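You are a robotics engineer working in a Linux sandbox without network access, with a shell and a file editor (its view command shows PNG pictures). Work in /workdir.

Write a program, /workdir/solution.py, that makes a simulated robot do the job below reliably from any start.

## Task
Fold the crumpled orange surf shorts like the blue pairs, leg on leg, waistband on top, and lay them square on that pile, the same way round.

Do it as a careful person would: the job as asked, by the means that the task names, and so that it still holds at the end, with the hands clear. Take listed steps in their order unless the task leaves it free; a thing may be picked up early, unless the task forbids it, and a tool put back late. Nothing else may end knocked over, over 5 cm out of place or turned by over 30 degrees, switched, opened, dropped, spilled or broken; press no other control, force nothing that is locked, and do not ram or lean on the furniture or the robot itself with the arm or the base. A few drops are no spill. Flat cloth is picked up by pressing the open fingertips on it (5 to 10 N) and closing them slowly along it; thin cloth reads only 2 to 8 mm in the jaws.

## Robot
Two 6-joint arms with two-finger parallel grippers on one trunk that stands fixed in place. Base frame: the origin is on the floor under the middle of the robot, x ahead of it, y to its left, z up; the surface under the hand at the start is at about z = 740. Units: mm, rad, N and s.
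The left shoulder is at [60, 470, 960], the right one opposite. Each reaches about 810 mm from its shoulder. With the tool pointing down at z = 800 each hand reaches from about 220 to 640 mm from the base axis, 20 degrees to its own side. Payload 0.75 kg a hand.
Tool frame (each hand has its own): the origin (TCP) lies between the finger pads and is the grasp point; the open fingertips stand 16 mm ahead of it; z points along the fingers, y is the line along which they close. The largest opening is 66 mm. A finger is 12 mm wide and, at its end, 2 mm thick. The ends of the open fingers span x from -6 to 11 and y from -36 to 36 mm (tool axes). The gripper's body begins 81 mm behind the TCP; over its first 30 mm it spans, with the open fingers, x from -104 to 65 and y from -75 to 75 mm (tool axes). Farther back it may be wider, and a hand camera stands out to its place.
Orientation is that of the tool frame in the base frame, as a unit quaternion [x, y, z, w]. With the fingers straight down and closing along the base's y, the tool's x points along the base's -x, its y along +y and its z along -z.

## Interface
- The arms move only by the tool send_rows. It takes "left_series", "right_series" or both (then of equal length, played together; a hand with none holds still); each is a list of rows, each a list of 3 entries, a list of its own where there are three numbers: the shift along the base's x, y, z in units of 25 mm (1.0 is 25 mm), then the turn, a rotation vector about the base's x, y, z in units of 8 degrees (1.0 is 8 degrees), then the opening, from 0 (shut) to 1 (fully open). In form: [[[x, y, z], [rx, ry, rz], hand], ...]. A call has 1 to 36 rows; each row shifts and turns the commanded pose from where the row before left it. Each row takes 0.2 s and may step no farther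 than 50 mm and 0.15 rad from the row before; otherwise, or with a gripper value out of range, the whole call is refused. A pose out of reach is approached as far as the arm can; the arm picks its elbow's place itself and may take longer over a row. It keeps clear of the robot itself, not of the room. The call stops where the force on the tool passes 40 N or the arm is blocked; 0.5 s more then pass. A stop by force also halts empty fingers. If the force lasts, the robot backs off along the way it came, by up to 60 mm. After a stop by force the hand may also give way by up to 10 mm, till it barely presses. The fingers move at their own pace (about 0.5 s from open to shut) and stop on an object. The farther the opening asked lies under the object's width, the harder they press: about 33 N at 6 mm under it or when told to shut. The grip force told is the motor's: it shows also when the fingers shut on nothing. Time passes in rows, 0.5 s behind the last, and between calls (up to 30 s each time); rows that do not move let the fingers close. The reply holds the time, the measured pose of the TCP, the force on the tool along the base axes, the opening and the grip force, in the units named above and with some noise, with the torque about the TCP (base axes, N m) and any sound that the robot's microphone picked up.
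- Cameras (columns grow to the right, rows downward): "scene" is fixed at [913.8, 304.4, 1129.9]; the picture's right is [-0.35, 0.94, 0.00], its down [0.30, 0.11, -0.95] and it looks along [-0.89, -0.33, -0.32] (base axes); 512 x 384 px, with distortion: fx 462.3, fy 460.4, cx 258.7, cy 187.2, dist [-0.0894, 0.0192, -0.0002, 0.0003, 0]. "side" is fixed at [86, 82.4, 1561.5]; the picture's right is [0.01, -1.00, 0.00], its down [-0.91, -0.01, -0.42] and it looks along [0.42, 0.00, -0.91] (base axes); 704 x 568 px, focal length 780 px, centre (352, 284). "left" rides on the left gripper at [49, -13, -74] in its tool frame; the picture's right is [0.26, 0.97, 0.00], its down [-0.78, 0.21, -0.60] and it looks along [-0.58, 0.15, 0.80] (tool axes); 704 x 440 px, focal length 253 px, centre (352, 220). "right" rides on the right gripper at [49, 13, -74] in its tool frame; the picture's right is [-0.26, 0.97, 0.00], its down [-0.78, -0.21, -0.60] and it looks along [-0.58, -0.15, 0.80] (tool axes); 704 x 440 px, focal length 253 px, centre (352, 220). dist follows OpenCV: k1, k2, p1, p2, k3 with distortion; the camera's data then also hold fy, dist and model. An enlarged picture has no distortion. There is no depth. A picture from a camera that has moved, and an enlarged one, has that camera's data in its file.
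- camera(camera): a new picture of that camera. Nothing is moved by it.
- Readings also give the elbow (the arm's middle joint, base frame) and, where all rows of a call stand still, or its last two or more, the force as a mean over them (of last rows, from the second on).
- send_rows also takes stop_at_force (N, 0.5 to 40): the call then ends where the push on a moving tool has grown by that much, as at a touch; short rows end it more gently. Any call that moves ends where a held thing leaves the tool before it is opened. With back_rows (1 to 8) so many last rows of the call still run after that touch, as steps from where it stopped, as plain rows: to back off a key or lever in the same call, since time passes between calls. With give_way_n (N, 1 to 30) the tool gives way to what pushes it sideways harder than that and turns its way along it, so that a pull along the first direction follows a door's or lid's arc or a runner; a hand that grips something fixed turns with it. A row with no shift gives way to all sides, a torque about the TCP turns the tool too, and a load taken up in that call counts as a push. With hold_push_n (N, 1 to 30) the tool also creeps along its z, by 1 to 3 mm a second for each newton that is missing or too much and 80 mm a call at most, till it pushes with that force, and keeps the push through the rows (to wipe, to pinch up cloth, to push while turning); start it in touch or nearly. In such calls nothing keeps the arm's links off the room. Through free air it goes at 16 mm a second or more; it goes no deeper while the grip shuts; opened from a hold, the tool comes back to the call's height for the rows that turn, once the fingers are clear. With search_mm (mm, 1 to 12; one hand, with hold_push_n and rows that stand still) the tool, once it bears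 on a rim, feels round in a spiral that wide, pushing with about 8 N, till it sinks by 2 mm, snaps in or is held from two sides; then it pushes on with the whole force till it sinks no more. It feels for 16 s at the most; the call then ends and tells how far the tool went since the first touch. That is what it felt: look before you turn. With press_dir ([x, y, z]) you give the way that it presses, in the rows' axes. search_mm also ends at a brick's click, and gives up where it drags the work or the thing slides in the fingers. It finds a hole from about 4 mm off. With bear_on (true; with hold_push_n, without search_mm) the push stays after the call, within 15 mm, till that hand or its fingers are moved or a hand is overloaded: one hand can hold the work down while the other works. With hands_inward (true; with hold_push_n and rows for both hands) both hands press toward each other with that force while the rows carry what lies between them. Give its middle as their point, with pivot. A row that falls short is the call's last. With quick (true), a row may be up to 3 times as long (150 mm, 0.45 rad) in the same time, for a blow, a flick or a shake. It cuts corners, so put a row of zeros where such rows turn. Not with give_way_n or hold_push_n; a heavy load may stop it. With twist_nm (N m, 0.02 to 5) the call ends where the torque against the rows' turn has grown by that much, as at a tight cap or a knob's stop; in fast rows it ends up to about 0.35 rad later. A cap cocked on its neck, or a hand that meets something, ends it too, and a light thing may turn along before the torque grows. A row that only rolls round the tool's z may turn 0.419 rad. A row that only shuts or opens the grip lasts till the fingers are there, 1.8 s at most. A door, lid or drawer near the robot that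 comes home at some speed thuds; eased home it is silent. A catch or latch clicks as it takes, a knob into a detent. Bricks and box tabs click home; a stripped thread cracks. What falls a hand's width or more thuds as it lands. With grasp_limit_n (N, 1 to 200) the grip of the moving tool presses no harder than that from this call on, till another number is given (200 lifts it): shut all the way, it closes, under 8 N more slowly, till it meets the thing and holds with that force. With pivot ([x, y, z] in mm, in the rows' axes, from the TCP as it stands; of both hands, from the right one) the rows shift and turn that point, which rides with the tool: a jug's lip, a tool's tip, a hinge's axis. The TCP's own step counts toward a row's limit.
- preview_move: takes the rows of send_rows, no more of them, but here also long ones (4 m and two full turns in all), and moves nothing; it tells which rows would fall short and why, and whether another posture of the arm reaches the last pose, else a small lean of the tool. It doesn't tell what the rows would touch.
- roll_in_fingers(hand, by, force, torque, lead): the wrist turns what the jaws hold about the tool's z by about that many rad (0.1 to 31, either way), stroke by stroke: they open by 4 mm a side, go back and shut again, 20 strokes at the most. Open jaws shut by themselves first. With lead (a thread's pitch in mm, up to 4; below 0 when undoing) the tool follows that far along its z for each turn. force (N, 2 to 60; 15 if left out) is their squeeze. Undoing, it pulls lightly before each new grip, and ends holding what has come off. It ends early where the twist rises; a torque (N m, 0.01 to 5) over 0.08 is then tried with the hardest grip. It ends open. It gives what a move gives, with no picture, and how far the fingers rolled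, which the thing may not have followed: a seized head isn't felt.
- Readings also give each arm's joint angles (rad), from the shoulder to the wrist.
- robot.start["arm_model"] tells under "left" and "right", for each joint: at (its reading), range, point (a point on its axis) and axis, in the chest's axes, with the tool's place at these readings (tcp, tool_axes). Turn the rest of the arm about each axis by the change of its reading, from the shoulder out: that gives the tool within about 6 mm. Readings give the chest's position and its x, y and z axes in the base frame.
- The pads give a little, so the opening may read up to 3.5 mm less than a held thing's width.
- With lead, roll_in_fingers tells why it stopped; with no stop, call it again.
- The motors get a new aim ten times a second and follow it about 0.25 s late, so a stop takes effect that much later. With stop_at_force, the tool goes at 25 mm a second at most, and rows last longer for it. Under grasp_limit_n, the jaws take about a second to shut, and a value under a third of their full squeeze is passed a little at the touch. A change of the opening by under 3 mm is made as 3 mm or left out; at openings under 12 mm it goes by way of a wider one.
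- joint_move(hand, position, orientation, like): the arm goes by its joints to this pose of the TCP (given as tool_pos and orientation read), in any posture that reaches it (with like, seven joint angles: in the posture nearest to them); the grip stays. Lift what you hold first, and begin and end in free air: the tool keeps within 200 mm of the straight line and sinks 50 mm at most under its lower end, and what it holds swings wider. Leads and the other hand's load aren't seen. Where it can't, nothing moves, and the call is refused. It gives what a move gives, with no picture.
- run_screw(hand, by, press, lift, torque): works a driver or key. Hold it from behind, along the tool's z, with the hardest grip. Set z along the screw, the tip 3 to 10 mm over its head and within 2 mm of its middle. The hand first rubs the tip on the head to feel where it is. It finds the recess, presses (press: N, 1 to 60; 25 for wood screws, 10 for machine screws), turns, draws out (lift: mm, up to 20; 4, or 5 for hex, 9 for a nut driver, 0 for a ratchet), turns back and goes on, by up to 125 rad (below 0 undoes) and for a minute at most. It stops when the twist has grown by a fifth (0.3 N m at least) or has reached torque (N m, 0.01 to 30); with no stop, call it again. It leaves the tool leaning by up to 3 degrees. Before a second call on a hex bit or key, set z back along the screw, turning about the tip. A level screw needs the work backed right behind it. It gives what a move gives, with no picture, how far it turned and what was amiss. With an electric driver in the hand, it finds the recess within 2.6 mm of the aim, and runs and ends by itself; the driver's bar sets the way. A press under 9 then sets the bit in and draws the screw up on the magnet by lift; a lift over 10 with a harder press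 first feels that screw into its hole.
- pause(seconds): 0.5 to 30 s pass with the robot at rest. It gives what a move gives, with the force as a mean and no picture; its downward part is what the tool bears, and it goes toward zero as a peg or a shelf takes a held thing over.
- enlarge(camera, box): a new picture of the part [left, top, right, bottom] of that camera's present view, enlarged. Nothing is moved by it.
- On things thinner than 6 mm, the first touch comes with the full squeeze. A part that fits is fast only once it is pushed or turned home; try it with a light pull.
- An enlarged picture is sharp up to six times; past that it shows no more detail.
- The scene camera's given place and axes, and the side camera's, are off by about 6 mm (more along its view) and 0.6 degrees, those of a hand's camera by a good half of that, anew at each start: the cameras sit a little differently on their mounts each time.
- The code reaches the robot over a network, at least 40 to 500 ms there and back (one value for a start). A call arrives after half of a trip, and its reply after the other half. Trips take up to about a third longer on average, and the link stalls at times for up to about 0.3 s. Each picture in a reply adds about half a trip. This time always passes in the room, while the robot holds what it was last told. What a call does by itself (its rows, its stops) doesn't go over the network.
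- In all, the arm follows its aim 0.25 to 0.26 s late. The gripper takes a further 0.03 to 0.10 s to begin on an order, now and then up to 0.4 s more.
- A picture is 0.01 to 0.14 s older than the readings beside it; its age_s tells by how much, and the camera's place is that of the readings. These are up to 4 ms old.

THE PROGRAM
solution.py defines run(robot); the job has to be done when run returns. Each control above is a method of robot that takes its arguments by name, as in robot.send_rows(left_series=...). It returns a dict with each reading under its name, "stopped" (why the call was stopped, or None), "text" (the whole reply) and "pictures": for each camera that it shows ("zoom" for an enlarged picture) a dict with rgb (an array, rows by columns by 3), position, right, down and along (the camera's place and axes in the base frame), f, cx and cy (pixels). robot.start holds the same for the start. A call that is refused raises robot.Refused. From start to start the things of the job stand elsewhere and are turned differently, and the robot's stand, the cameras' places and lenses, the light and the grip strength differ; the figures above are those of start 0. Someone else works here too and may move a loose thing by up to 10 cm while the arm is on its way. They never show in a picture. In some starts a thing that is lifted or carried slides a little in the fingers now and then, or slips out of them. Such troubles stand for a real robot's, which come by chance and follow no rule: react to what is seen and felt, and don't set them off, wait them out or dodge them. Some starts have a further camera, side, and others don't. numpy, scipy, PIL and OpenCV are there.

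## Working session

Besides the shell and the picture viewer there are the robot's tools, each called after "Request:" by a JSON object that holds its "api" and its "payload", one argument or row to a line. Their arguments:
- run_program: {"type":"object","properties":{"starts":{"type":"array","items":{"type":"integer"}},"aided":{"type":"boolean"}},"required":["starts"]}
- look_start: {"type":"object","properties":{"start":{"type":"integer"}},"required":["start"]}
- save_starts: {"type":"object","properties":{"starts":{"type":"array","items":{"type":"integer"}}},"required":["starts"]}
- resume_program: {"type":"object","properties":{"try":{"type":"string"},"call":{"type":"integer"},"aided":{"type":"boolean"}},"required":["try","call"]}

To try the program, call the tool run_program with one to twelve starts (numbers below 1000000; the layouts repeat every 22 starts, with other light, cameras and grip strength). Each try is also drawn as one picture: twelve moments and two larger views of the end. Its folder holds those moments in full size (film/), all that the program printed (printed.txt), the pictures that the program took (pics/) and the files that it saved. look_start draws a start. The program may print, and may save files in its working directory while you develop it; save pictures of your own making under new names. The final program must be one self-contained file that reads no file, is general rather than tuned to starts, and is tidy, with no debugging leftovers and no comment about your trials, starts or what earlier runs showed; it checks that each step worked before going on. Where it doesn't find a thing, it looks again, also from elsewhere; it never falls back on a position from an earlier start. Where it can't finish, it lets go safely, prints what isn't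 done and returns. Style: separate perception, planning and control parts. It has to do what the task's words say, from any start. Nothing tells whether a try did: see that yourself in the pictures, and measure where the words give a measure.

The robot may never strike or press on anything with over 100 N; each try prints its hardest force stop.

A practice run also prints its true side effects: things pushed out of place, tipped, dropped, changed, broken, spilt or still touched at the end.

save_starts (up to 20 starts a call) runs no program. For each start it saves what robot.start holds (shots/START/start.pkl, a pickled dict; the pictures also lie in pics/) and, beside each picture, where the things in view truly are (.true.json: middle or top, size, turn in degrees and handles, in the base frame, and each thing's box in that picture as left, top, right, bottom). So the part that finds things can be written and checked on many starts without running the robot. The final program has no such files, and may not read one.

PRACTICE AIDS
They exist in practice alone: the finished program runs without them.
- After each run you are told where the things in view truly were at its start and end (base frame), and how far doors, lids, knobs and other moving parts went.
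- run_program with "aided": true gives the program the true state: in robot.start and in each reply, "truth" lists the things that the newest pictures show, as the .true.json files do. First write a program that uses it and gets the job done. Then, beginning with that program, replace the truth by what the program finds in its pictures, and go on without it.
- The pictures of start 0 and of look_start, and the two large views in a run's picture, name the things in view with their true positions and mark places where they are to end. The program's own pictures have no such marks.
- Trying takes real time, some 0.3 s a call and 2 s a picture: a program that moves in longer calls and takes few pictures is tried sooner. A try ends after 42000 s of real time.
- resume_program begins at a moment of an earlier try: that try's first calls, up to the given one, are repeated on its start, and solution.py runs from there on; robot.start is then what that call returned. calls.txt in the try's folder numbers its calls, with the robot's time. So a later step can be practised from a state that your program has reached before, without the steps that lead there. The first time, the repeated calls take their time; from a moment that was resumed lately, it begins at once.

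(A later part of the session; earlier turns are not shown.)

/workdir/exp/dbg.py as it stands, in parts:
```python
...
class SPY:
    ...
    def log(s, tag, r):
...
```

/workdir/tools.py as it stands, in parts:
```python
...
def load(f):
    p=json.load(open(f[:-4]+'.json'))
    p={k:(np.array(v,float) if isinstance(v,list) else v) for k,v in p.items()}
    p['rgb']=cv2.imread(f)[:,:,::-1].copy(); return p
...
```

View /workdir/tmp/a1.png

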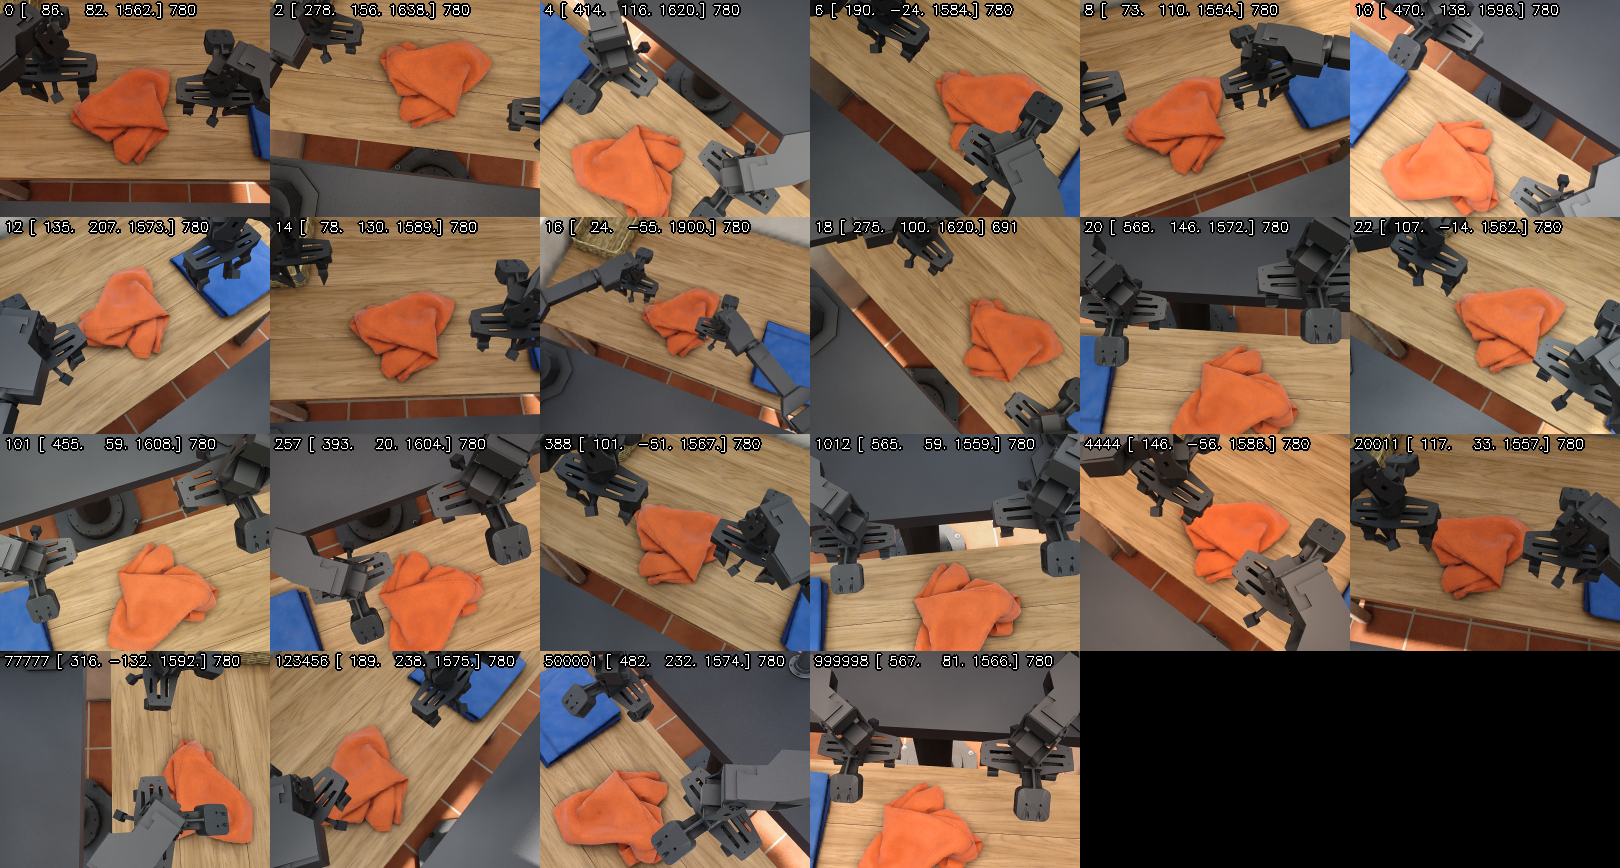

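```bash
cd /workdir; cat tw.py; cat mk2.py; cat dry4.py; for s in 0 4 14 19; do python tw.py 034 $s; done; sed -n '/def lay/,/def packet/p' exp/j11.py
```

```text
"""tw.py RUN starts: true points through the tow, in the true pile's frame"""
import sys,json,numpy as np
from scipy.spatial.transform import Rotation as Rot
I=lambda v:' '.join('%4.0f'%x for x in v)
hd=lambda a:np.array([np.cos(np.radians(a)),np.sin(np.radians(a))])
for s in sys.argv[2:]:
    L=[json.loads(l) for l in open(f'runs/{sys.argv[1]}_start{s}/log.jsonl')]
    b=next(t for d in L for t in d.get('truth',[]) if 'blue' in t['name'] and t['centre'][2]>758); a=b['yaw']+90
    n=np.array(b['centre'][:2])-139*hd(a)+158.5*hd(a+90); M=lambda p:(np.array(p)[...,:2]-n)@np.array([hd(a),hd(a-90)]).T
    print('==',s); h=None; out=[]
    for d in L:
        if 'right_tool_pos' in d: h=np.array(d['right_tool_pos'])+16*Rot.from_quat(d['right_orientation']).as_matrix()[:,2]; op=d['right_opening']
        t=[x for x in d.get('truth',[]) if x['name'].startswith('orange')]
        if t and t[0]['centre'][1]<n[1]+60 and t[0]['top_z']<900:
            t=t[0]; c=M(t['corners']); o=M(t['own_corners']); N=M(t['neck'])
            out.append(f"h {I(M(h)) if op<20 else '  -    - '} | box {' ,'.join(I(q) for q in c)} | O {I(o[0])},{I(o[1])} W {I((o[2]+o[3])/2)} N {I(N)} | mid {I(M(t['centre']))} open {t['lies_open']}")
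    print('\n'.join(dict.fromkeys(out)))
"""mk2.py job.py starts... [@RUN:name]: builds solution.py with the experiment wrapper"""
import sys,pickle,glob
src=''.join(open(f).read() for f in sorted(glob.glob('src/[a-d]_*.py'))+sys.argv[1].split(',')+['exp/dbg.py'])
keys=[pickle.load(open(f'shots/{i}/start.pkl','rb')) for i in sys.argv[2:] if i[0]!='@']
states=[open(f).read() for a in sys.argv[2:] if a[0]=='@' for f in glob.glob('runs/%s_start*/state_%s.b64'%tuple(a[1:].split(':')))]
src+=f"STATES={states}\nKEYS={[k['left_tool_pos']+k['right_tool_pos']+list(map(float,k['pictures']['scene']['position'])) for k in keys]}\ndef variant(robot): s=robot.start; return int.from_bytes(os.urandom(2),'big') if s['time']>5 else int(np.argmin(np.linalg.norm(np.array(KEYS)-(s['left_tool_pos']+s['right_tool_pos']+list(s['pictures']['scene']['position'])),axis=1)))\n"
open('solution.py','w').write(src)
"""dry run of solution.py against a kinematic stub that draws flat outlines"""
import sys,pickle,json,numpy as np,os,importlib.util,cv2,time
from scipy.spatial.transform import Rotation as Rot
sys.path.insert(0,'/workdir/exp'); import lib2
AX=np.array([[0.2565,0.9666,0.0],[-0.775,0.2062,-0.5974],[-0.5776,0.1525,0.8021]])
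HEAP=[(455,264,768),(442,266,765),(415,270,768),(385,222,750),(330,175,745),(355,140,745),(305,135,750),(290,103,752),(300,88,750),(290,72,752),(300,60,750),(385,-10,760),(470,0,750),(572,-22,745),(604,78,742),(500,200,750)]
PILE=[(-139,158),(139,158),(139,-27),(61,-60),(61,-158),(-139,-110)]
class Stub:
    class Refused(Exception): pass
    def __init__(s,i):
        s.start=pickle.load(open(f'/workdir/shots/{i}/start.pkl','rb')); T=s.start['truth']=[t for c in ('side','scene','right') for t in json.load(open(f'/workdir/shots/{i}/pics/000_{c}.true.json'))['things']]; s.s=dict(s.start); s.s.pop('arm_model')
        s.t=[t for t in T if t['name'].startswith('orange')][0]; f,a=lib2.heap_frame(s.t); s.cloth=np.array([[*f(x,y),z] for x,y,z in HEAP])
        b=[t for t in T if 'blue' in t['name'] and t['centre'][2]>758] or [dict(name='blue',centre=[436,-410,764],yaw=-89)]; T+=b; s.pile=np.array([[x+b[0]['centre'][0],y+b[0]['centre'][1],768] for x,y in PILE]); s.k=0
        s.fing={h:(np.asarray(s.start['pictures'][h]['rgb']).max(2)<70)&(np.arange(440)[:,None]>135) for h in('left','right')}; s.n=0
    def send_rows(s,**k):
        s.s=dict(s.s); n=0; s.n+=1; was=s.s['left_opening']
        for h in('left','right'):
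            J=[]
            for r in k.get(h+'_series',[]):
                m=3 if k.get('quick') else 1
                assert np.linalg.norm(r[0])*25<=50*m and np.radians(np.linalg.norm(r[1])*8)<=.15*m and 0<=r[2]<=1
                p=np.array(s.s[h+'_tool_pos'])+np.array(r[0])*25; s.s[h+'_tool_pos']=p.tolist(); R=Rot.from_rotvec(np.radians(r[1])*8)*Rot.from_quat(s.s[h+'_orientation'])
                s.s[h+'_orientation']=R.as_quat().tolist(); s.s[h+'_opening']=max(5.5,r[2]*66); w,j=lib2.joints(h,p,R.as_matrix()); J.append([w,*j])
            n=max(n,len(J)); J=np.array(J)
            if len(J) and (J[:,0].max()>598.5 or np.abs(np.diff(J[:,1],prepend=J[0,1])).max()>(45 if k.get('quick') else 25) or J[:,2].max()>120 or J[:,2].min()<8 or np.abs(J[:,3]).max()>165): print('\n  PLAN',s.n,h,'reach %.0f'%J[:,0].max(),'q4',J[:,1].round(),'q5',J[:,2].min().round(),J[:,2].max().round(),'q6',J[:,3].min().round(),J[:,3].max().round())
        assert n<=36
        if was<6 and s.s["left_opening"]>6:
            s.k+=1; x,y,_=s.s['left_tool_pos']
            if s.k==1: y-=45; s.cloth=np.array([(x-15,y,750),(x+170,y,750),(x+255,y-230,750),(x+275,y-440,750),(x-15,y-430,750)]); s.t=dict(s.t,own_corners=[[0,0,0]]*4,neck=[x,y,750]); s.pulled=False
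            else: s.cloth=s.pile*[1,1,0]+[-15,20,782]; c=s.cloth.tolist(); s.t=dict(s.t,own_corners=[c[4],c[4],c[2],c[2]],neck=c[1])
        if s.k==1 and not s.pulled and len(k.get('left_series',[]))>10 and 'right_series' not in k and not k.get('quick'): s.cloth=s.cloth+np.sum([r[0] for r in k['left_series']],0)*[25,25,0]; s.pulled=True
        s.s['time']=round(s.s['time']+n*.2+.7,1); return s.s
    def enlarge(s,**k): return {}
    def camera(s,camera):
        s.s['time']+=.3
        if camera not in('left','right'): return dict(truth=[s.t])
        R=Rot.from_quat(s.s[camera+'_orientation']).as_matrix(); m=np.array([1,1 if camera=='left' else -1,1]); A=AX*m*np.array([[m[1]],[1],[1]])@R.T; c=np.array(s.s[camera+'_tool_pos'])+R@(np.array([48.8,-12.8,-73.6])*m)
        im=np.full((440,704,3),(165,125,85),np.uint8)
        for V,col in((s.pile,(40,80,170)),(s.cloth,(200,85,40))):
            X=np.concatenate([np.linspace(a,b,30) for a,b in zip(V,np.roll(V,-1,0))]); d=(X-c)@A.T; u=d[:,:2]/np.maximum(d[:,2:],5)*252.9+[351.5,219.5]; cv2.fillPoly(im,[np.round(u).astype(np.int32)],col)
        im[s.fing[camera]]=30
        if os.environ.get('SAVE'): cv2.imwrite(f'dry_{s.n}_{camera}.png',im[:,:,::-1])
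        return dict(truth=[s.t],pictures={camera:dict(rgb=im,position=c,right=A[0],down=A[1],along=A[2],f=252.9,cx=352,cy=220)})
sp=importlib.util.spec_from_file_location('sol','/workdir/solution.py'); m=importlib.util.module_from_spec(sp); sys.modules['sol']=m; sp.loader.exec_module(m)
os.chdir('/workdir/tmp')
m.find_band_corner=lambda v,g,t,r:g
def feel(s,p): s.move((3,p)); s.move((3,p.moved([0,0,-25]))); m.NOTE['touch']=[740]; return 740
m.Arms.feel_table=feel
m.find_band_end=lambda v,g,t,p:g
for i in sys.argv[1:]:
    print('\n== start',i); t=time.process_time(); m.run(Stub(int(i))); print('cpu %.1f'%(time.process_time()-t))
== 0
h  211  138 | box   53   -7 , 210  169 , 355   74 , 209 -187 | O  310   99, 342   72 W  334  -58 N  212 -185 | mid  206    1 open 0.26
h  210  138 | box   49  -22 , 210  169 , 353   75 , 209 -188 | O  310  100, 341   73 W  334  -58 N  213 -186 | mid  206    1 open 0.27
h  210  138 | box   49  -22 , 209  169 , 353   75 , 209 -188 | O  310  100, 341   73 W  334  -58 N  213 -186 | mid  206    1 open 0.27
h  138  207 | box   36   -2 , 135  236 , 300  181 , 247 -106 | O  270  204, 291  186 W  325   48 N  247 -106 | mid  179   66 open 0.28
h  138  207 | box   36   -2 , 135  237 , 300  181 , 247 -106 | O  270  204, 291  186 W  325   48 N  247 -106 | mid  179   66 open 0.28
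h   79  241 | box   11   21 ,  73  270 , 246  243 , 234  -54 | O  208  265, 243  247 W  296  108 N  236  -50 | mid  143  110 open 0.28
h   79  241 | box   11   21 ,  72  270 , 246  243 , 234  -54 | O  208  265, 243  247 W  296  108 N  236  -50 | mid  143  111 open 0.28
h   22  246 | box   -3   20 ,  12  276 , 185  282 , 235  -16 | O  144  297, 182  286 W  261  159 N  235  -16 | mid  110  132 open 0.28
h   -    -  | box   -7   21 ,  -4  280 , 186  281 , 234  -16 | O  145  298, 182  285 W  261  159 N  234  -16 | mid  108  132 open 0.3
h   -    -  | box   -7   18 ,  -4  279 , 186  281 , 234  -20 | O  145  298, 182  285 W  260  157 N  234  -20 | mid  108  131 open 0.3
h   -    -  | box   -4   19 ,  -2  278 , 186  281 , 241  -25 | O  145  298, 182  285 W  268  153 N  242  -21 | mid  113  129 open 0.31
h   -    -  | box   -4   19 ,  -2  279 , 186  281 , 241  -23 | O  145  298, 182  285 W  267  154 N  242  -21 | mid  113  129 open 0.3
== 4
h  193  119 | box   37  -19 , 225  174 , 336  -94 , 212 -198 | O  304   87, 320   57 W  319  -63 N  212 -195 | mid  195   -4 open 0.27
h  193  120 | box   31  -17 , 224  174 , 336  -94 , 212 -198 | O  304   87, 321   58 W  318  -62 N  211 -195 | mid  194   -5 open 0.27
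h  193  120 | box   31  -17 , 224  174 , 336  -93 , 212 -198 | O  304   87, 321   58 W  318  -62 N  211 -195 | mid  194   -5 open 0.27
h  137  201 | box    6   26 , 162  263 , 330   25 , 220 -118 | O  263  181, 286  155 W  321   29 N  220 -118 | mid  167   74 open 0.29
h  137  201 | box    6   26 , 162  263 , 330   26 , 220 -118 | O  262  182, 286  155 W  320   30 N  220 -118 | mid  167   75 open 0.29
h   77  245 | box  -19   54 ,  91  314 , 294  113 , 220  -52 | O  202  255, 233  232 W  292  110 N  220  -52 | mid  131  128 open 0.29
h   77  245 | box  -19   54 ,  90  313 , 293  113 , 220  -52 | O  201  255, 232  233 W  291  110 N  220  -52 | mid  131  128 open 0.29
h   77  245 | box  -19   54 ,  90  313 , 293  113 , 220  -52 | O  201  256, 232  233 W  291  110 N  220  -52 | mid  131  128 open 0.29
h   26  237 | box  -25   32 ,  29  310 , 266  153 , 232  -26 | O  146  276, 180  260 W  265  149 N  227  -28 | mid  103  137 open 0.29
h   -    -  | box  -26   33 ,   7  308 , 266  154 , 232  -26 | O  147  277, 181  260 W  265  150 N  227  -28 | mid  102  137 open 0.3
h   -    -  | box  -26   33 ,   6  308 , 266  154 , 232  -24 | O  146  277, 178  266 W  265  151 N  227  -25 | mid  102  138 open 0.3
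h   -    -  | box  -26   34 ,   6  308 , 266  154 , 232  -24 | O  146  277, 178  266 W  265  151 N  227  -25 | mid  102  138 open 0.3
h   -    -  | box  -26   32 ,   6  308 , 266  154 , 232  -24 | O  146  277, 178  266 W  265  151 N  227  -25 | mid  102  138 open 0.3
h   -    -  | box  -26   32 ,   6  308 , 266  154 , 232  -25 | O  146  277, 178  266 W  265  152 N  228  -26 | mid  102  138 open 0.3
== 14
h  208  132 | box   57  -13 , 222  177 , 361  -80 , 221 -200 | O  320   93, 343   69 W  357  -85 N  221 -200 | mid  211   -4 open 0.27
h  208  132 | box   50   -8 , 222  177 , 361  -80 , 223 -201 | O  320   93, 343   69 W  357  -85 N  223 -201 | mid  211   -4 open 0.28
h  142  178 | box   46  -31 , 145  224 , 357   24 , 277 -140 | O  279  172, 293  152 W  358   18 N  277 -140 | mid  193   39 open 0.29
h  142  178 | box   46  -31 , 144  224 , 357   25 , 278 -140 | O  278  172, 293  152 W  358   19 N  278 -140 | mid  193   39 open 0.29
h   81  190 | box   45  -36 ,  72  234 , 337   93 , 301  -79 | O  210  225, 235  210 W  331   97 N  301  -79 | mid  169   71 open 0.29
h   81  190 | box   45  -37 ,  72  234 , 337   93 , 301  -79 | O  209  225, 234  210 W  331   98 N  301  -79 | mid  169   72 open 0.29
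h   81  190 | box   45  -37 ,  72  234 , 337   94 , 301  -79 | O  209  225, 234  210 W  331   98 N  301  -79 | mid  168   72 open 0.29
h   27  234 | box    5    3 ,  16  276 , 291  155 , 269  -26 | O  152  273, 178  261 W  289  152 N  267  -25 | mid  122  118 open 0.29
h   -    -  | box    2    4 ,   5  280 , 291  155 , 269  -26 | O  152  274, 178  262 W  289  152 N  267  -25 | mid  121  118 open 0.31
h   -    -  | box    5    4 ,   9  280 , 291  156 , 271  -26 | O  152  274, 178  262 W  294  151 N  271  -26 | mid  124  117 open 0.31
h   -    -  | box    5    4 ,   8  280 , 291  156 , 271  -26 | O  152  273, 173  269 W  293  151 N  271  -26 | mid  124  118 open 0.31
h   -    -  | box    6    5 ,   8  279 , 291  156 , 271  -26 | O  152  273, 173  269 W  293  151 N  271  -26 | mid  124  118 open 0.31
h   -    -  | box    5    4 ,   8  280 , 291  156 , 271  -26 | O  152  273, 173  269 W  293  151 N  271  -26 | mid  124  117 open 0.31
== 19
h  198  118 | box   46  -19 , 210  162 , 350  -71 , 217 -209 | O  311   62, 347   44 W  344  -82 N  217 -207 | mid  201  -15 open 0.27
h  198  119 | box   36  -14 , 209  163 , 351   46 , 217 -209 | O  310   62, 347   44 W  345  -81 N  218 -207 | mid  200  -15 open 0.28
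h  198  118 | box   36  -14 , 209  163 , 351   46 , 217 -209 | O  310   62, 346   44 W  345  -81 N  218 -207 | mid  200  -15 open 0.28
h  132  180 | box   30  -24 , 135  228 , 298  153 , 261 -127 | O  277  164, 299  150 W  335   37 N  261 -126 | mid  179   47 open 0.28
h  132  180 | box   30  -24 , 135  228 , 298  154 , 261 -127 | O  277  164, 299  151 W  335   37 N  261 -126 | mid  179   47 open 0.28
h   71  210 | box   12   -8 ,  64  260 , 245  221 , 257  -64 | O  217  227, 242  217 W  304  105 N  257  -61 | mid  143   92 open 0.28
h   71  210 | box   12   -8 ,  64  260 , 245  221 , 257  -64 | O  217  227, 242  218 W  304  105 N  257  -61 | mid  143   92 open 0.28
h   71  210 | box   12   -8 ,  64  260 , 245  221 , 257  -64 | O  217  227, 241  218 W  304  105 N  257  -61 | mid  143   92 open 0.28
h   33  220 | box   -5   -1 ,  22  269 , 204  250 , 246  -37 | O  175  252, 201  246 W  273  139 N  246  -37 | mid  117  109 open 0.28
h   -    -  | box  -10   -1 ,   9  272 , 203  251 , 246  -38 | O  174  253, 200  246 W  273  140 N  246  -38 | mid  115  110 open 0.3
h   -    -  | box  -10   -1 ,   9  272 , 204  252 , 246  -37 | O  174  253, 199  251 W  273  140 N  246  -37 | mid  115  110 open 0.3
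h   -    -  | box  -11   -1 ,  10  273 , 204  252 , 244  -37 | O  174  253, 199  251 W  271  139 N  244  -37 | mid  114  110 open 0.3
h   -    -  | box  -11   -1 ,  10  273 , 204  252 , 245  -37 | O  174  253, 199  251 W  271  139 N  245  -37 | mid  114  110 open 0.3
h   -    -  | box  -11   -1 ,  10  273 , 204  252 , 246  -37 | O  174  253, 199  251 W  271  140 N  246  -37 | mid  114  110 open 0.3
    def lay(s, d):
        a = s.arms; d -= V['slack']; l, r = a.aim[LEFT], a.aim[RIGHT]; P = s.pile; x = P.near[0] + 45; t = P.turn
        def hands(c, alpha, low=0):
            while not Pose(LEFT, c, 0).reachable(): c = c + [0, 2, 0]
            return Pose(LEFT, c, alpha, opening=0), Pose(RIGHT, c + d * heading(alpha - 90) + (25 - low) * heading(alpha) - low * UP, alpha - 90, opening=0).leaning(alpha, 25 - low)
        at = lambda y, z, alpha=90, low=25: hands(np.array([x, y, z]), alpha, low)
        way = (l.tip - r.tip) * [1, 1, 0] / (d + V['slack']); a.move((2, l.moved(22 * UP), r.moved(way * V['slack'] + 28 * UP)), (3, l.moved(75 * UP), r.moved(way * V['slack'] + 80 * UP))); SAY('up')
        a.move((3, *hands(at_height(l.tip + [10, 30, 0], 880), 90, 25)), (5, *at(55, 1030)), (2, *at(65, 1010))); SAY('hang'); HANG(s)
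        z = V['hz']; y1 = P.near[1]; al = V['free']
        a.move((2, *at(45, 975)), (6, *at(-100, 900, 90, 20)), (3, *at((y1 - 100) / 2, z + 30, 85, 10)), (4, *hands(P.place(62, -22, z + 10), t + 72)), (4, *hands(P.place(62, -5, z - 10), t + al))); SAY('down')
        l, r = a.aim[LEFT].but(out=0), a.aim[RIGHT]; pass
        a.move((2, l.moved([0, 3, 0], opening=.35)), (2, l.moved([-25, 40, 25], opening=.35)), (2, l.moved([-45, 125, 90], opening=.35)))
        a.move((1, watch_pose(P)), quick=True); s.turn = t + al; start = P.measure(r.tip)
        s.tow(P.place(start[0] - 5, 190, V['tz'])); s.tow(P.place(start[0] - 35, 255, V['tz']))
        for _ in range(6):
            packet = s.watch(); grip = at_height(a.tip(RIGHT), V['tz']); lag = (a.aim[RIGHT].tip - grip) * [1, 1, 0]
            via, end = plan_tow(grip, packet, P.place(139, 140 + V['shift'], 0), t + V['skew']); print('h', I(P.measure(grip)), 'via', I(P.measure(via)), 'end', I(P.measure(end)))
            if flat_distance(grip, end) < 28: break
            s.tow(via + lag)
        h = a.aim[RIGHT].but(tip=at_height(end + lag, 792))
        a.move((2, h), (2, h.moved([-6, 0, 2], opening=.45)), (3, h.moved([-12, 0, 70], opening=.45)))
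        a.move((1, s.over), quick=True); s.watch()
    def tow(s, goal):
        a = s.arms; here = a.aim[RIGHT].tip; count = int(flat_distance(goal, here) / 22) + 1; legs = []
        for there in np.linspace(here, goal, count + 1)[1:]:
            s.turn = trailing(s.turn, here, there); here = there
            legs.append((1, Pose(RIGHT, here, s.turn - 90, opening=0).leaning(s.turn, np.clip((s.pile.measure(here)[0] - 60) / 6, 0, 30)).in_reach()))
        a.move(*legs)
    def watch(s):
        a = s.arms; W = s.watched; P = s.pile; seen = find_packet(a.look(LEFT), W.place(150, 60, 0), s.turn - P.turn + W.turn)
        packet = Pile(*[P.place(*W.measure(p), 782) for p in (seen.near, seen.far)]); t = DBG['spy'].tr; p = true_pile() if DBG['spy'].blue else P
        print(' pred %.0f saw %.0f' % (s.turn - P.turn, packet.turn - P.turn), 'C', I(P.measure(packet.near)), 'N', I(P.measure(packet.far)), '/', I(p.measure(np.array(t['neck']))) if t else '', a.opening(RIGHT), end=' '); s.turn = packet.turn
        return packet
    def packet(s):
```

```bash
cd /workdir; cat > tmp/fit.py <<'E'
import sys,json,glob,numpy as np
from scipy.spatial.transform import Rotation as Rot
from scipy.optimize import least_squares
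hd=lambda a:np.array([np.cos(np.radians(a)),np.sin(np.radians(a))])
D=[]
for R in sorted(glob.glob('runs/03[1-4]_start*')):
    try: L=[json.loads(l) for l in open(R+'/log.jsonl')]; b=next(t for d in L for t in d.get('truth',[]) if 'blue' in t['name'] and t['centre'][2]>758)
    except Exception: continue
    a=b['yaw']+90; n=np.array(b['centre'][:2])-139*hd(a)+158.5*hd(a+90); M=lambda p:(np.array(p)[...,:2]-n)@np.array([hd(a),hd(a-90)]).T
    path=[];S=[]
    for d in L:
        if 'right_tool_pos' in d:
            h=np.array(d['right_tool_pos'])+16*Rot.from_quat(d['right_orientation']).as_matrix()[:,2]; op=d['right_opening']; lo=d['left_opening']
            if op<20 and (not path or np.linalg.norm(M(h)-path[-1])>3): path.append(M(h))
        t=[x for x in d.get('truth',[]) if x['name'].startswith('orange')]
        if t and t[0]['centre'][1]<n[1]+80 and t[0]['top_z']<850 and t[0]['lies_open']<.33 and lo>15 and op<20:
            t=t[0]; o=M(t['own_corners']); P=np.array([M(t['neck']),(o[2]+o[3])/2,o[0],o[1]])
            if not S or np.linalg.norm(S[-1][0]-M(h))>15: S.append((M(h),P))
    for (h0,P0),(h1,P1) in zip(S,S[1:]):
        A=(P0-P0.mean(0))@[1,1j];B=(P1-P1.mean(0))@[1,1j]; rot=-np.degrees(np.angle((B*A.conj()).sum()))
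        ang=lambda h,P:np.degrees(np.arctan2(-(P[0]-h)[1],(P[0]-h)[0]))
        D.append((R[5:],h0,h1,ang(h0,P0),ang(h1,P1),rot,np.linalg.norm(P0[0]-h0),np.linalg.norm(P1[0]-h1)))
def pred(p,d):
    v=d[1]-d[2]; back=np.degrees(np.arctan2(-v[1],v[0])); off=np.radians(d[3]+p[1]-back)
    return np.degrees(2*np.arctan(np.tan(off/2)*np.exp(-np.linalg.norm(v)/p[0]))-off)
r=least_squares(lambda p:[pred(p,d)-(d[4]-d[3]) for d in D],[228,-5],loss='soft_l1'); print(r.x,np.std(r.fun),len(D))
for d in D:
    v=d[1]-d[2]; back=np.degrees(np.arctan2(-v[1],v[0]))
    print('%-12s'%d[0],d[1].round(),d[2].round(),'len %3.0f off %4.0f | HN ang %3.0f d %5.1f rigid %5.1f pred %5.1f | HN %3.0f %3.0f'%(np.linalg.norm(v),d[3]-back,d[3],d[4]-d[3],d[5],pred(r.x,d),d[6],d[7]))
E
python tmp/fit.py | cut -c1-130 | awk 'NR==1 || NR%1==0' | head -120
```

```text
[235.69775981  10.46179848] 2.361252024804668 95
032_start1   [236. 102.] [233. 188.] len  86 off   21 | HN ang 109 d -13.4 rigid -14.2 pred  -9.3 | HN 329 332
032_start1   [233. 188.] [202. 248.] len  68 off   33 | HN ang  95 d -10.9 rigid -11.3 pred -10.2 | HN 332 336
032_start1   [202. 248.] [109. 234.] len  94 off   93 | HN ang  85 d -23.3 rigid -20.1 pred -22.6 | HN 336 331
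032_start1   [109. 234.] [ 57. 257.] len  57 off   38 | HN ang  61 d  -8.2 rigid -10.0 pred  -9.5 | HN 331 341
032_start1   [ 57. 257.] [ 41. 254.] len  16 off   63 | HN ang  53 d  -3.5 rigid  -3.1 pred  -3.7 | HN 341 340
032_start14  [230. 185.] [198. 249.] len  72 off   27 | HN ang  90 d -10.3 rigid  -9.3 pred  -9.3 | HN 317 318
032_start14  [198. 249.] [121. 213.] len  85 off  105 | HN ang  80 d -22.0 rigid -15.9 pred -19.9 | HN 318 309
032_start14  [121. 213.] [ 72. 189.] len  54 off   84 | HN ang  58 d -14.5 rigid -14.1 pred -13.2 | HN 309 315
032_start15  [231.  94.] [229. 184.] len  90 off   24 | HN ang 113 d -13.3 rigid -14.4 pred -10.7 | HN 313 317
032_start15  [229. 184.] [199. 248.] len  70 off   35 | HN ang 100 d -11.3 rigid -10.9 pred -10.9 | HN 317 323
032_start15  [199. 248.] [103. 267.] len  97 off   77 | HN ang  88 d -22.6 rigid -23.8 pred -22.8 | HN 323 328
032_start15  [103. 267.] [ 46. 258.] len  58 off   75 | HN ang  66 d -13.0 rigid -11.9 pred -13.7 | HN 328 325
032_start15  [ 46. 258.] [ 16. 241.] len  35 off   82 | HN ang  53 d  -8.0 rigid  -7.8 pred  -8.4 | HN 325 323
032_start15  [ 16. 241.] [ 14. 225.] len  16 off  129 | HN ang  45 d  -2.5 rigid  -1.9 pred  -2.7 | HN 323 314
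032_start15  [ 14. 225.] [ 15. 208.] len  17 off  134 | HN ang  42 d  -2.3 rigid  -2.0 pred  -2.5 | HN 314 302
032_start15  [ 15. 208.] [ 19. 193.] len  15 off  144 | HN ang  40 d  -1.8 rigid  -1.6 pred  -1.6 | HN 302 290
032_start19  [220.  78.] [213. 172.] len  95 off   33 | HN ang 118 d -19.8 rigid -17.6 pred -13.6 | HN 333 343
032_start19  [213. 172.] [181. 235.] len  70 off   35 | HN ang  99 d -18.6 rigid -17.9 pred -10.9 | HN 343 339
032_start19  [181. 235.] [ 98. 235.] len  84 off   80 | HN ang  80 d -24.6 rigid -22.7 pred -19.9 | HN 339 334
032_start19  [ 98. 235.] [ 56. 233.] len  42 off   58 | HN ang  55 d -10.0 rigid  -9.8 pred  -9.1 | HN 334 337
032_start19  [ 56. 233.] [ 37. 231.] len  19 off   52 | HN ang  45 d  -4.5 rigid  -4.1 pred  -4.1 | HN 337 337
032_start2   [236.  94.] [231. 189.] len  96 off   20 | HN ang 107 d -13.4 rigid -12.8 pred  -9.8 | HN 322 325
032_start2   [231. 189.] [199. 250.] len  69 off   31 | HN ang  93 d -10.3 rigid  -9.8 pred  -9.9 | HN 325 331
032_start2   [199. 250.] [109. 235.] len  91 off   92 | HN ang  83 d -22.3 rigid -19.2 pred -22.0 | HN 331 331
032_start2   [109. 235.] [ 55. 222.] len  55 off   74 | HN ang  61 d -13.4 rigid -14.6 pred -13.1 | HN 331 336
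032_start2   [ 55. 222.] [ 37. 239.] len  25 off    3 | HN ang  47 d   0.4 rigid  -0.3 pred  -1.4 | HN 336 340
032_start20  [224.  92.] [220. 184.] len  91 off   26 | HN ang 114 d -14.6 rigid -15.2 pred -11.3 | HN 335 339
032_start20  [220. 184.] [189. 248.] len  71 off   35 | HN ang  99 d -11.6 rigid -11.4 pred -11.1 | HN 339 339
032_start20  [189. 248.] [108. 258.] len  81 off   80 | HN ang  87 d -20.1 rigid -18.4 pred -19.3 | HN 339 336
032_start20  [108. 258.] [ 62. 239.] len  50 off   89 | HN ang  67 d -10.8 rigid -11.1 pred -12.2 | HN 336 337
032_start20  [ 62. 239.] [ 31. 244.] len  31 off   47 | HN ang  56 d  -5.9 rigid  -6.7 pred  -6.2 | HN 337 343
032_start21  [245. 105.] [239. 186.] len  81 off   24 | HN ang 109 d -13.5 rigid -13.6 pred  -9.7 | HN 344 347
032_start21  [239. 186.] [206. 249.] len  71 off   34 | HN ang  96 d -12.3 rigid -13.1 pred -10.7 | HN 347 354
032_start21  [206. 249.] [114. 222.] len  95 off  100 | HN ang  84 d -21.7 rigid -18.8 pred -22.7 | HN 354 346
032_start21  [114. 222.] [ 53. 206.] len  63 off   77 | HN ang  62 d -15.4 rigid -17.6 pred -15.0 | HN 346 358
032_start21  [ 53. 206.] [ 38. 240.] len  38 off  -20 | HN ang  46 d   2.3 rigid   1.4 pred   1.5 | HN 358 364
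032_start21  [ 38. 240.] [ 27. 258.] len  21 off   -9 | HN ang  49 d   1.0 rigid   1.3 pred  -0.1 | HN 364 364
032_start7   [220.  87.] [216. 189.] len 103 off   20 | HN ang 108 d -17.8 rigid -17.6 pred -10.5 | HN 310 313
032_start7   [216. 189.] [185. 251.] len  69 off   27 | HN ang  90 d -12.0 rigid -12.0 pred  -9.0 | HN 313 316
032_start7   [185. 251.] [109. 231.] len  79 off   92 | HN ang  78 d -19.9 rigid -19.3 pred -19.1 | HN 316 314
032_start7   [109. 231.] [ 61. 204.] len  55 off   88 | HN ang  58 d -12.8 rigid -13.0 pred -13.3 | HN 314 316
032_start7   [ 61. 204.] [ 28. 205.] len  33 off   44 | HN ang  45 d  -5.5 rigid  -6.9 pred  -6.2 | HN 316 324
032_start9   [228.  90.] [219. 174.] len  85 off   35 | HN ang 120 d -15.9 rigid -17.2 pred -13.0 | HN 341 353
032_start9   [219. 174.] [188. 237.] len  70 off   40 | HN ang 104 d -10.5 rigid -10.9 pred -11.9 | HN 353 354
032_start9   [188. 237.] [ 89. 274.] len 105 off   73 | HN ang  93 d -22.0 rigid -20.9 pred -24.0 | HN 354 347
032_start9   [ 89. 274.] [ 33. 287.] len  58 off   58 | HN ang  71 d -10.5 rigid -11.1 pred -12.5 | HN 347 349
033_start0   [219. 114.] [140. 217.] len 130 off   44 | HN ang  97 d -22.1 rigid -21.4 pred -21.5 | HN 314 314
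033_start0   [140. 217.] [ 77. 256.] len  74 off   43 | HN ang  74 d -12.0 rigid -11.0 pred -13.1 | HN 314 319
033_start0   [ 77. 256.] [ 30. 249.] len  48 off   70 | HN ang  62 d -11.9 rigid -11.5 pred -11.2 | HN 319 315
033_start11  [233. 125.] [142. 192.] len 114 off   59 | HN ang  96 d -25.7 rigid -25.3 pred -23.1 | HN 319 319
033_start11  [142. 192.] [ 76. 232.] len  77 off   39 | HN ang  70 d -10.0 rigid  -8.5 pred -12.7 | HN 319 321
033_start11  [ 76. 232.] [ 33. 247.] len  45 off   40 | HN ang  60 d  -6.5 rigid  -6.8 pred  -8.0 | HN 321 322
033_start14  [143. 207.] [ 80. 225.] len  66 off   56 | HN ang  72 d -13.9 rigid -11.6 pred -13.7 | HN 332 331
033_start14  [ 80. 225.] [ 32. 231.] len  48 off   52 | HN ang  58 d  -8.5 rigid  -9.1 pred  -9.8 | HN 331 335
033_start18  [204.  95.] [126. 200.] len 131 off   41 | HN ang  94 d -18.8 rigid -15.5 pred -20.4 | HN 305 310
033_start18  [126. 200.] [ 67. 243.] len  73 off   39 | HN ang  75 d  -9.1 rigid  -8.4 pred -12.3 | HN 310 310
033_start18  [ 67. 243.] [ 37. 246.] len  30 off   62 | HN ang  66 d  -7.2 rigid  -7.2 pred  -6.9 | HN 310 307
033_start19  [221.  81.] [176. 227.] len 152 off   44 | HN ang 117 d -26.5 rigid -23.8 pred -24.4 | HN 302 308
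033_start19  [176. 227.] [130. 250.] len  52 off   64 | HN ang  91 d -11.5 rigid -12.0 pred -11.8 | HN 308 305
033_start19  [130. 250.] [ 70. 261.] len  61 off   69 | HN ang  79 d -14.0 rigid -13.0 pred -14.1 | HN 305 302
033_start19  [ 70. 261.] [ 38. 253.] len  32 off   79 | HN ang  65 d  -7.9 rigid  -7.5 pred  -7.8 | HN 302 298
033_start4   [215. 109.] [136. 213.] len 131 off   44 | HN ang  97 d -23.2 rigid -21.4 pred -21.6 | HN 299 300
033_start4   [136. 213.] [ 76. 256.] len  74 off   38 | HN ang  74 d -11.1 rigid -11.0 pred -12.2 | HN 300 305
033_start4   [ 76. 256.] [ 31. 246.] len  46 off   75 | HN ang  63 d -12.2 rigid -11.2 pred -11.1 | HN 305 302
033_start7   [220. 111.] [145. 174.] len  99 off   64 | HN ang 104 d -27.3 rigid -27.4 pred -21.4 | HN 297 312
033_start7   [145. 174.] [ 84. 228.] len  81 off   36 | HN ang  77 d -11.8 rigid  -9.9 pred -12.5 | HN 312 317
033_start7   [ 84. 228.] [ 32. 253.] len  58 off   40 | HN ang  65 d  -8.2 rigid  -9.7 pred  -9.9 | HN 317 330
034_start0   [138. 207.] [ 79. 241.] len  68 off   41 | HN ang  71 d  -9.2 rigid  -8.1 pred -11.8 | HN 331 330
034_start0   [ 79. 241.] [ 22. 246.] len  57 off   56 | HN ang  62 d -10.7 rigid -11.5 pred -12.0 | HN 330 338
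034_start13  [212. 135.] [140. 214.] len 106 off   48 | HN ang  96 d -16.7 rigid -16.1 pred -19.3 | HN 323 328
034_start13  [140. 214.] [ 79. 247.] len  69 off   52 | HN ang  80 d -10.6 rigid -10.7 pred -13.8 | HN 328 332
034_start13  [ 79. 247.] [ 28. 231.] len  53 off   86 | HN ang  69 d -12.3 rigid -13.0 pred -12.8 | HN 332 332
034_start14  [208. 132.] [142. 178.] len  80 off   52 | HN ang  87 d -20.4 rigid -19.2 pred -15.8 | HN 333 346
034_start14  [142. 178.] [ 81. 190.] len  63 off   55 | HN ang  67 d -16.3 rigid -16.5 pred -13.0 | HN 346 348
034_start14  [ 81. 190.] [ 27. 234.] len  70 off   12 | HN ang  51 d  -3.5 rigid  -4.3 pred  -5.5 | HN 348 354
034_start15  [144. 195.] [ 83. 242.] len  77 off   44 | HN ang  81 d -11.8 rigid -11.1 pred -13.6 | HN 318 318
034_start15  [ 83. 242.] [ 28. 245.] len  56 off   66 | HN ang  70 d -11.9 rigid -12.9 pred -12.7 | HN 318 326
034_start18  [199. 125.] [128. 205.] len 107 off   42 | HN ang  90 d -13.6 rigid -11.8 pred -17.7 | HN 323 321
034_start18  [128. 205.] [ 71. 241.] len  67 off   45 | HN ang  77 d  -9.1 rigid  -7.9 pred -12.4 | HN 321 315
034_start18  [ 71. 241.] [ 26. 240.] len  45 off   68 | HN ang  68 d  -9.4 rigid -10.2 pred -10.4 | HN 315 319
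034_start19  [198. 119.] [132. 180.] len  89 off   43 | HN ang  86 d -19.2 rigid -17.2 pred -15.5 | HN 326 332
034_start19  [132. 180.] [ 71. 210.] len  68 off   40 | HN ang  67 d -11.5 rigid -10.7 pred -11.7 | HN 332 329
034_start19  [ 71. 210.] [ 33. 220.] len  40 off   42 | HN ang  56 d  -5.5 rigid  -6.0 pred  -7.3 | HN 329 334
034_start4   [193. 120.] [137. 201.] len  99 off   31 | HN ang  87 d -11.2 rigid -10.3 pred -13.5 | HN 316 330
034_start4   [137. 201.] [ 77. 245.] len  75 off   39 | HN ang  75 d -11.1 rigid -11.0 pred -12.5 | HN 330 330
034_start4   [ 77. 245.] [ 26. 237.] len  51 off   73 | HN ang  64 d -11.4 rigid -11.8 pred -12.0 | HN 330 333
034_start6   [181. 109.] [128. 176.] len  86 off   33 | HN ang  85 d -11.0 rigid  -8.4 pred -12.6 | HN 316 321
034_start6   [128. 176.] [ 69. 233.] len  82 off   30 | HN ang  74 d  -7.6 rigid  -7.2 pred -11.3 | HN 321 316
034_start6   [ 69. 233.] [ 31. 243.] len  39 off   52 | HN ang  67 d  -7.1 rigid  -7.5 pred  -8.2 | HN 316 318
034_start7   [211. 136.] [146. 200.] len  91 off   53 | HN ang  98 d -20.9 rigid -17.2 pred -17.9 | HN 321 334
034_start7   [146. 200.] [ 84. 245.] len  76 off   41 | HN ang  77 d -13.9 rigid -14.2 pred -13.0 | HN 334 343
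034_start7   [ 84. 245.] [ 27. 248.] len  57 off   59 | HN ang  63 d -11.4 rigid -12.3 pred -12.4 | HN 343 351
034_start9   [192. 116.] [129. 202.] len 107 off   37 | HN ang  91 d -13.3 rigid -12.0 pred -16.3 | HN 329 332
034_start9   [129. 202.] [ 68. 245.] len  75 off   42 | HN ang  77 d  -9.9 rigid  -9.8 pred -13.1 | HN 332 333
034_start9   [ 68. 245.] [ 28. 248.] len  40 off   63 | HN ang  68 d  -8.0 rigid  -8.1 pred  -9.0 | HN 333 332
```

```bash
cd /workdir; cat > tmp/geo.py <<'E'
import sys,json,glob,numpy as np
from scipy.spatial.transform import Rotation as Rot
hd=lambda a:np.array([np.cos(np.radians(a)),np.sin(np.radians(a))])
I=lambda v:' '.join('%4.0f'%x for x in np.ravel(v))
tip=lambda d,h:np.array(d[h+'_tool_pos'])+16*Rot.from_quat(d[h+'_orientation']).as_matrix()[:,2]
for R in sorted(glob.glob(sys.argv[1])):
    try: L=[json.loads(l) for l in open(R+'/log.jsonl')]
    except Exception: continue
    T=None; pinch=None; held=None; fin=None; was=66; wl=66
    for d in L:
        t=[x for x in d.get('truth',[]) if x['name'].startswith('orange')]
        if t:
            T=t[0]
            if held is not None and fin is None and was>20 and T['lies_open']<.34: fin=T
        if 'right_tool_pos' in d:
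            h,c=tip(d,'right'),tip(d,'left'); op=d['right_opening']
            if op<15 and was>15 and T and T['lies_open']>.4 and h[0]>430 and h[2]<790 and abs(c[1]-h[1])<120: pinch=(h,c,T); held=None; fin=None
            if op<15 and pinch and d['left_opening']>20: last=h
            if op>15 and was<15 and pinch and wl>20: held=last
            was=op; wl=d['left_opening']
    if not(pinch and fin): continue
    h,c,T=pinch; N=np.array(T['neck'])[:2]; o=np.array(T['own_corners'])[:,:2]; W=o[2:].mean(0); nr=np.linalg.norm
    n=np.array(fin['neck'])[:2]; f=np.array(fin['own_corners'])[:,:2]; w=f[2:].mean(0); box=np.array(fin['corners'])[:,:2]
    # packet frame: origin at the near-left corner, along toward N
    C=box[np.argmin(box@[1,-1])]; Hc=box[np.argmin(box@[1,1])]; e=(n-C)/nr(n-C); M=lambda p:(p-C)@np.array([e,[e[1],-e[0]]]).T
    print('%-12s'%R[5:],'table CN %3.0f HN %3.0f HW %3.0f HO %3.0f %3.0f CH %3.0f NW %3.0f'%(nr(c[:2]-N),nr(h[:2]-N),nr(h[:2]-W),nr(h[:2]-o[0]),nr(h[:2]-o[1]),nr(h[:2]-c[:2]),nr(N-W)),'| HN %3.0f HW %3.0f | N'%(nr(held[:2]-n),nr(held[:2]-w)),I(M(n)[0]),'W',I(M(w)),'H',I(M(Hc)),'O',I(M(f[0])),I(M(f[1])),'g',I(M(held[:2])))
E
python tmp/geo.py 'runs/03[2-4]_start*'; python - <<'E'
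import json,glob
for f in ['shots/0/pics/000_side.true.json','runs/034_start0/log.jsonl']:
    if f.endswith('json'): print(json.load(open(f)))
    else:
        L=[json.loads(l) for l in open(f)]; print(L[-1]['truth'])
E
```

```text
032_start1   table CN 230 HN 341 HW 262 HO 141 160 CH 224 NW 164 | HN 336 HW 256 | N  270 W  275  171 H  -12  270 O  157  276  175  272 g   25  231
032_start14  table CN 233 HN 324 HW 231 HO 122 138 CH 227 NW 172 | HN 312 HW 222 | N  258 W  259  172 H   13  256 O  138  229  221  223 g   45  228
032_start2   table CN 233 HN 342 HW 258 HO 145 176 CH 220 NW 169 | HN 327 HW 246 | N  254 W  261  170 H  -17  264 O  147  260  181  258 g   23  231
032_start20  table CN 229 HN 347 HW 258 HO 120 151 CH 218 NW 175 | HN 341 HW 252 | N  266 W  259  180 H  -21  260 O  140  228  178  262 g   12  227
032_start21  table CN 238 HN 366 HW 272 HO 124 121 CH 233 NW 175 | HN 347 HW 268 | N  269 W  276  168 H  -12  284 O  130  274  193  242 g   18  240
032_start9   table CN 227 HN 348 HW 266 HO 126 128 CH 222 NW 172 | HN 342 HW 269 | N  246 W  257  171 H  -30  269 O  106  289  158  281 g   -4  234
033_start0   table CN 211 HN 332 HW 256 HO 157 176 CH 209 NW 170 | HN 315 HW 237 | N  241 W  243  174 H  -28  257 O  163  276  169  297 g    9  213
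033_start11  table CN 216 HN 327 HW 237 HO 183 204 CH 229 NW 171 | HN 321 HW 224 | N  238 W  243  178 H   -8  277 O  194  285  211  285 g   29  243
033_start14  table CN 212 HN 334 HW 249 HO 128 134 CH 226 NW 169 | HN 335 HW 241 | N  241 W  233  175 H  -28  262 O  105  263  191  269 g   -1  232
033_start18  table CN 210 HN 310 HW 227 HO 166 209 CH 201 NW 172 | HN 307 HW 218 | N  246 W  245  180 H    3  265 O  197  252  234  235 g   30  218
033_start19  table CN 222 HN 307 HW 211 HO 199 232 CH 209 NW 178 | HN 296 HW 205 | N  236 W  238  179 H   13  257 O  220  225  261  209 g   38  220
033_start4   table CN 228 HN 317 HW 228 HO 158 196 CH 214 NW 176 | HN 301 HW 217 | N  237 W  241  183 H    3  277 O  195  268  235  248 g   26  215
033_start7   table CN 199 HN 335 HW 262 HO 141 148 CH 212 NW 167 | HN 330 HW 239 | N  237 W  232  172 H  -17  276 O  152  296  165  290 g    1  230
034_start0   table CN 219 HN 339 HW 263 HO 123 151 CH 228 NW 161 | HN 338 HW 254 | N  243 W  243  177 H  -37  256 O  108  296  146  290 g   -6  227
034_start13  table CN 208 HN 334 HW 266 HO 147 154 CH 231 NW 157 | HN 332 HW 265 | N  216 W  230  164 H  -63  277 O   75  324  102  310 g  -27  225
034_start14  table CN 233 HN 351 HW 273 HO 136 130 CH 221 NW 169 | HN 354 HW 274 | N  267 W  269  179 H  -27  275 O  120  285  147  276 g   -0  232
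034_start15  table CN 214 HN 337 HW 267 HO 123 152 CH 203 NW 167 | HN 326 HW 261 | N  241 W  251  173 H  -48  256 O   87  297  126  298 g   -7  213
034_start18  table CN 219 HN 323 HW 247 HO 151 185 CH 214 NW 171 | HN 320 HW 231 | N  244 W  233  180 H  -34  256 O  120  290  182  276 g    4  213
034_start19  table CN 238 HN 337 HW 250 HO 147 173 CH 209 NW 174 | HN 335 HW 254 | N  259 W  261  180 H  -19  273 O  147  278  174  274 g   11  225
034_start4   table CN 244 HN 343 HW 265 HO 130 152 CH 205 NW 173 | HN 333 HW 254 | N  260 W  256  182 H  -32  276 O  111  278  148  270 g    3  211
034_start6   table CN 229 HN 321 HW 249 HO 158 182 CH 194 NW 170 | HN 319 HW 243 | N  262 W  261  179 H  -16  252 O  162  257  198  237 g   19  206
034_start7   table CN 211 HN 352 HW 282 HO 124 136 CH 222 NW 163 | HN 351 HW 279 | N  243 W  250  170 H  -58  261 O   54  316   85  311 g  -23  229
034_start9   table CN 225 HN 337 HW 260 HO 146 175 CH 205 NW 168 | HN 332 HW 260 | N  247 W  254  167 H  -30  271 O  116  295  168  281 g    0  223
{'time_s': 0.0, 'things': [{'name': 'orange surf shorts', 'centre': [443.0, 123.0, 767.0], 'corners': [[292.0, 80.0, 754.0], [572.0, -22.0, 745.0], [604.0, 78.0, 742.0], [423.0, 272.0, 760.0]], 'top_z': 825.0, 'own_corners': [[492.0, 92.0, 741.0], [467.0, 214.0, 741.0], [479.0, 158.0, 753.0], [531.0, 136.0, 741.0]], 'lies_open': 0.24, 'neck': [446.0, 265.0, 773.0], 'box': [183, 175, 443, 428]}, {'name': 'folded blue shorts', 'centre': [436.0, -410.0, 764.0], 'size': [317.0, 278.0, 16.0], 'yaw': -89.0, 'tilt': 0, 'foot_top_z': [756.0, 772.0], 'box': [651, 242, 704, 418]}, {'name': 'folded blue shorts', 'centre': [428.0, -413.0, 748.0], 'size': [317.0, 278.0, 16.0], 'yaw': -91.0, 'tilt': 0, 'foot_top_z': [737.0, 758.0], 'box': [645, 279, 682, 411]}]}
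[{'name': 'orange surf shorts', 'centre': [409.0, -381.0, 782.0], 'corners': [[291.0, -273.0, 793.0], [297.0, -533.0, 787.0], [485.0, -532.0, 797.0], [535.0, -227.0, 778.0]], 'top_z': 818.0, 'own_corners': [[444.0, -549.0, 783.0], [481.0, -536.0, 784.0], [567.0, -413.0, 777.0], [561.0, -394.0, 812.0]], 'lies_open': 0.3, 'neck': [536.0, -229.0, 769.0]}]
```

```bash
cd /workdir; cat lg2.py | head -20; python lg2.py 034 0 70 82 | cut -c1-260
```

```text
"""lg2.py RUN start from to"""
import sys,json,numpy as np
from scipy.spatial.transform import Rotation as Rot
def tip(d,h): return np.array(d[h+'_tool_pos'])+16*Rot.from_quat(d[h+'_orientation']).as_matrix()[:,2]
I=lambda v:' '.join('%.0f'%x for x in v)
last=None
for l in open(f'runs/{sys.argv[1]}_start{sys.argv[2]}/log.jsonl'):
    d=json.loads(l); i=d['call']
    if not int(sys.argv[3])<=i<=int(sys.argv[4]): continue
    s=f"{i} {d['tag']} {d.get('time','')}"; show=False
    if 'left_tool_pos' in d and 'aim' in d:
        show=True
        for h in('left','right'): s+=f" | {I(tip(d,h))} aim {I(d['aim'][h][:6])} o{d[h+'_opening']} F {I(d[h+'_force'])}"
    t=[x for x in d.get('truth',[]) if x['name'].startswith('orange')]
    if t and t[0]['own_corners']+[t[0]['neck']]!=last: t=t[0]; last=t['own_corners']+[t['neck']]; show=True; s+=' || '+', '.join(n+' '+I(p) for n,p in zip(['O0','O1','W2','W3','N'],last))+' top %.0f'%t['top_z']
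    if show: print(s)
70 cam left  || O0 551 -382 782, O1 528 -386 774, W2 479 74 749, W3 464 67 777, N 309 77 771 top 799
72 move 82.7 | 290 -126 767 aim 291 -135 773 90 28 -10 o45.8 F -4 8 1 | 533 -220 771 aim 534 -227 760 0 0 -0 o65.4 F -4 0 8 || O0 553 -376 786, O1 528 -385 774, W2 479 74 749, W3 464 67 777, N 308 77 771 top 799
75 move 84.8 | 289 -126 767 aim 290 -135 773 90 28 -10 o45.8 F -4 8 1 | 522 -222 773 aim 521 -227 760 0 0 -0 o65.6 F 1 2 8 || O0 552 -373 792, O1 529 -385 774, W2 479 74 749, W3 464 67 777, N 308 77 771 top 803
76 cam left  || O0 553 -373 791, O1 529 -385 774, W2 479 74 749, W3 464 67 777, N 308 77 771 top 801
77 cam right  || O0 553 -373 790, O1 529 -385 774, W2 479 74 749, W3 464 67 777, N 308 77 771 top 801
78 move 89.0 | 304 -176 743 aim 302 -174 736 90 28 -10 o8.3 F 2 -3 7 | 528 -218 745 aim 524 -232 723 0 0 -0 o8.2 F -1 3 16 || O0 562 -336 799, O1 542 -368 774, W2 479 46 749, W3 467 32 779, N 312 43 772 top 812
79 move 91.0 | 299 -165 815 aim 302 -174 846 90 28 -10 o7.7 F 1 -0 -4 | 499 -233 830 aim 507 -227 843 0 0 -0 o6.9 F 0 1 -4 || O0 556 -343 786, O1 539 -368 775, W2 496 5 749, W3 482 -7 778, N 332 31 772 top 863
80 cam right  || O0 556 -343 786, O1 539 -368 775, W2 497 5 749, W3 482 -7 778, N 332 31 772 top 864
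81 move 93.7 | 339 -136 1036 aim 338 -134 1065 90 40 0 o7.2 F -0 0 -4 | 551 -134 1019 aim 550 -134 1040 0 20 0 o6.9 F 0 -1 -3 || O0 597 -161 882, O1 593 -131 847, W2 466 -115 777, W3 460 -61 800, N 303 -89 834 top 1055
82 cam left  || O0 597 -167 884, O1 591 -142 847, W2 465 -121 777, W3 460 -62 801, N 304 -71 837 top 1056
```

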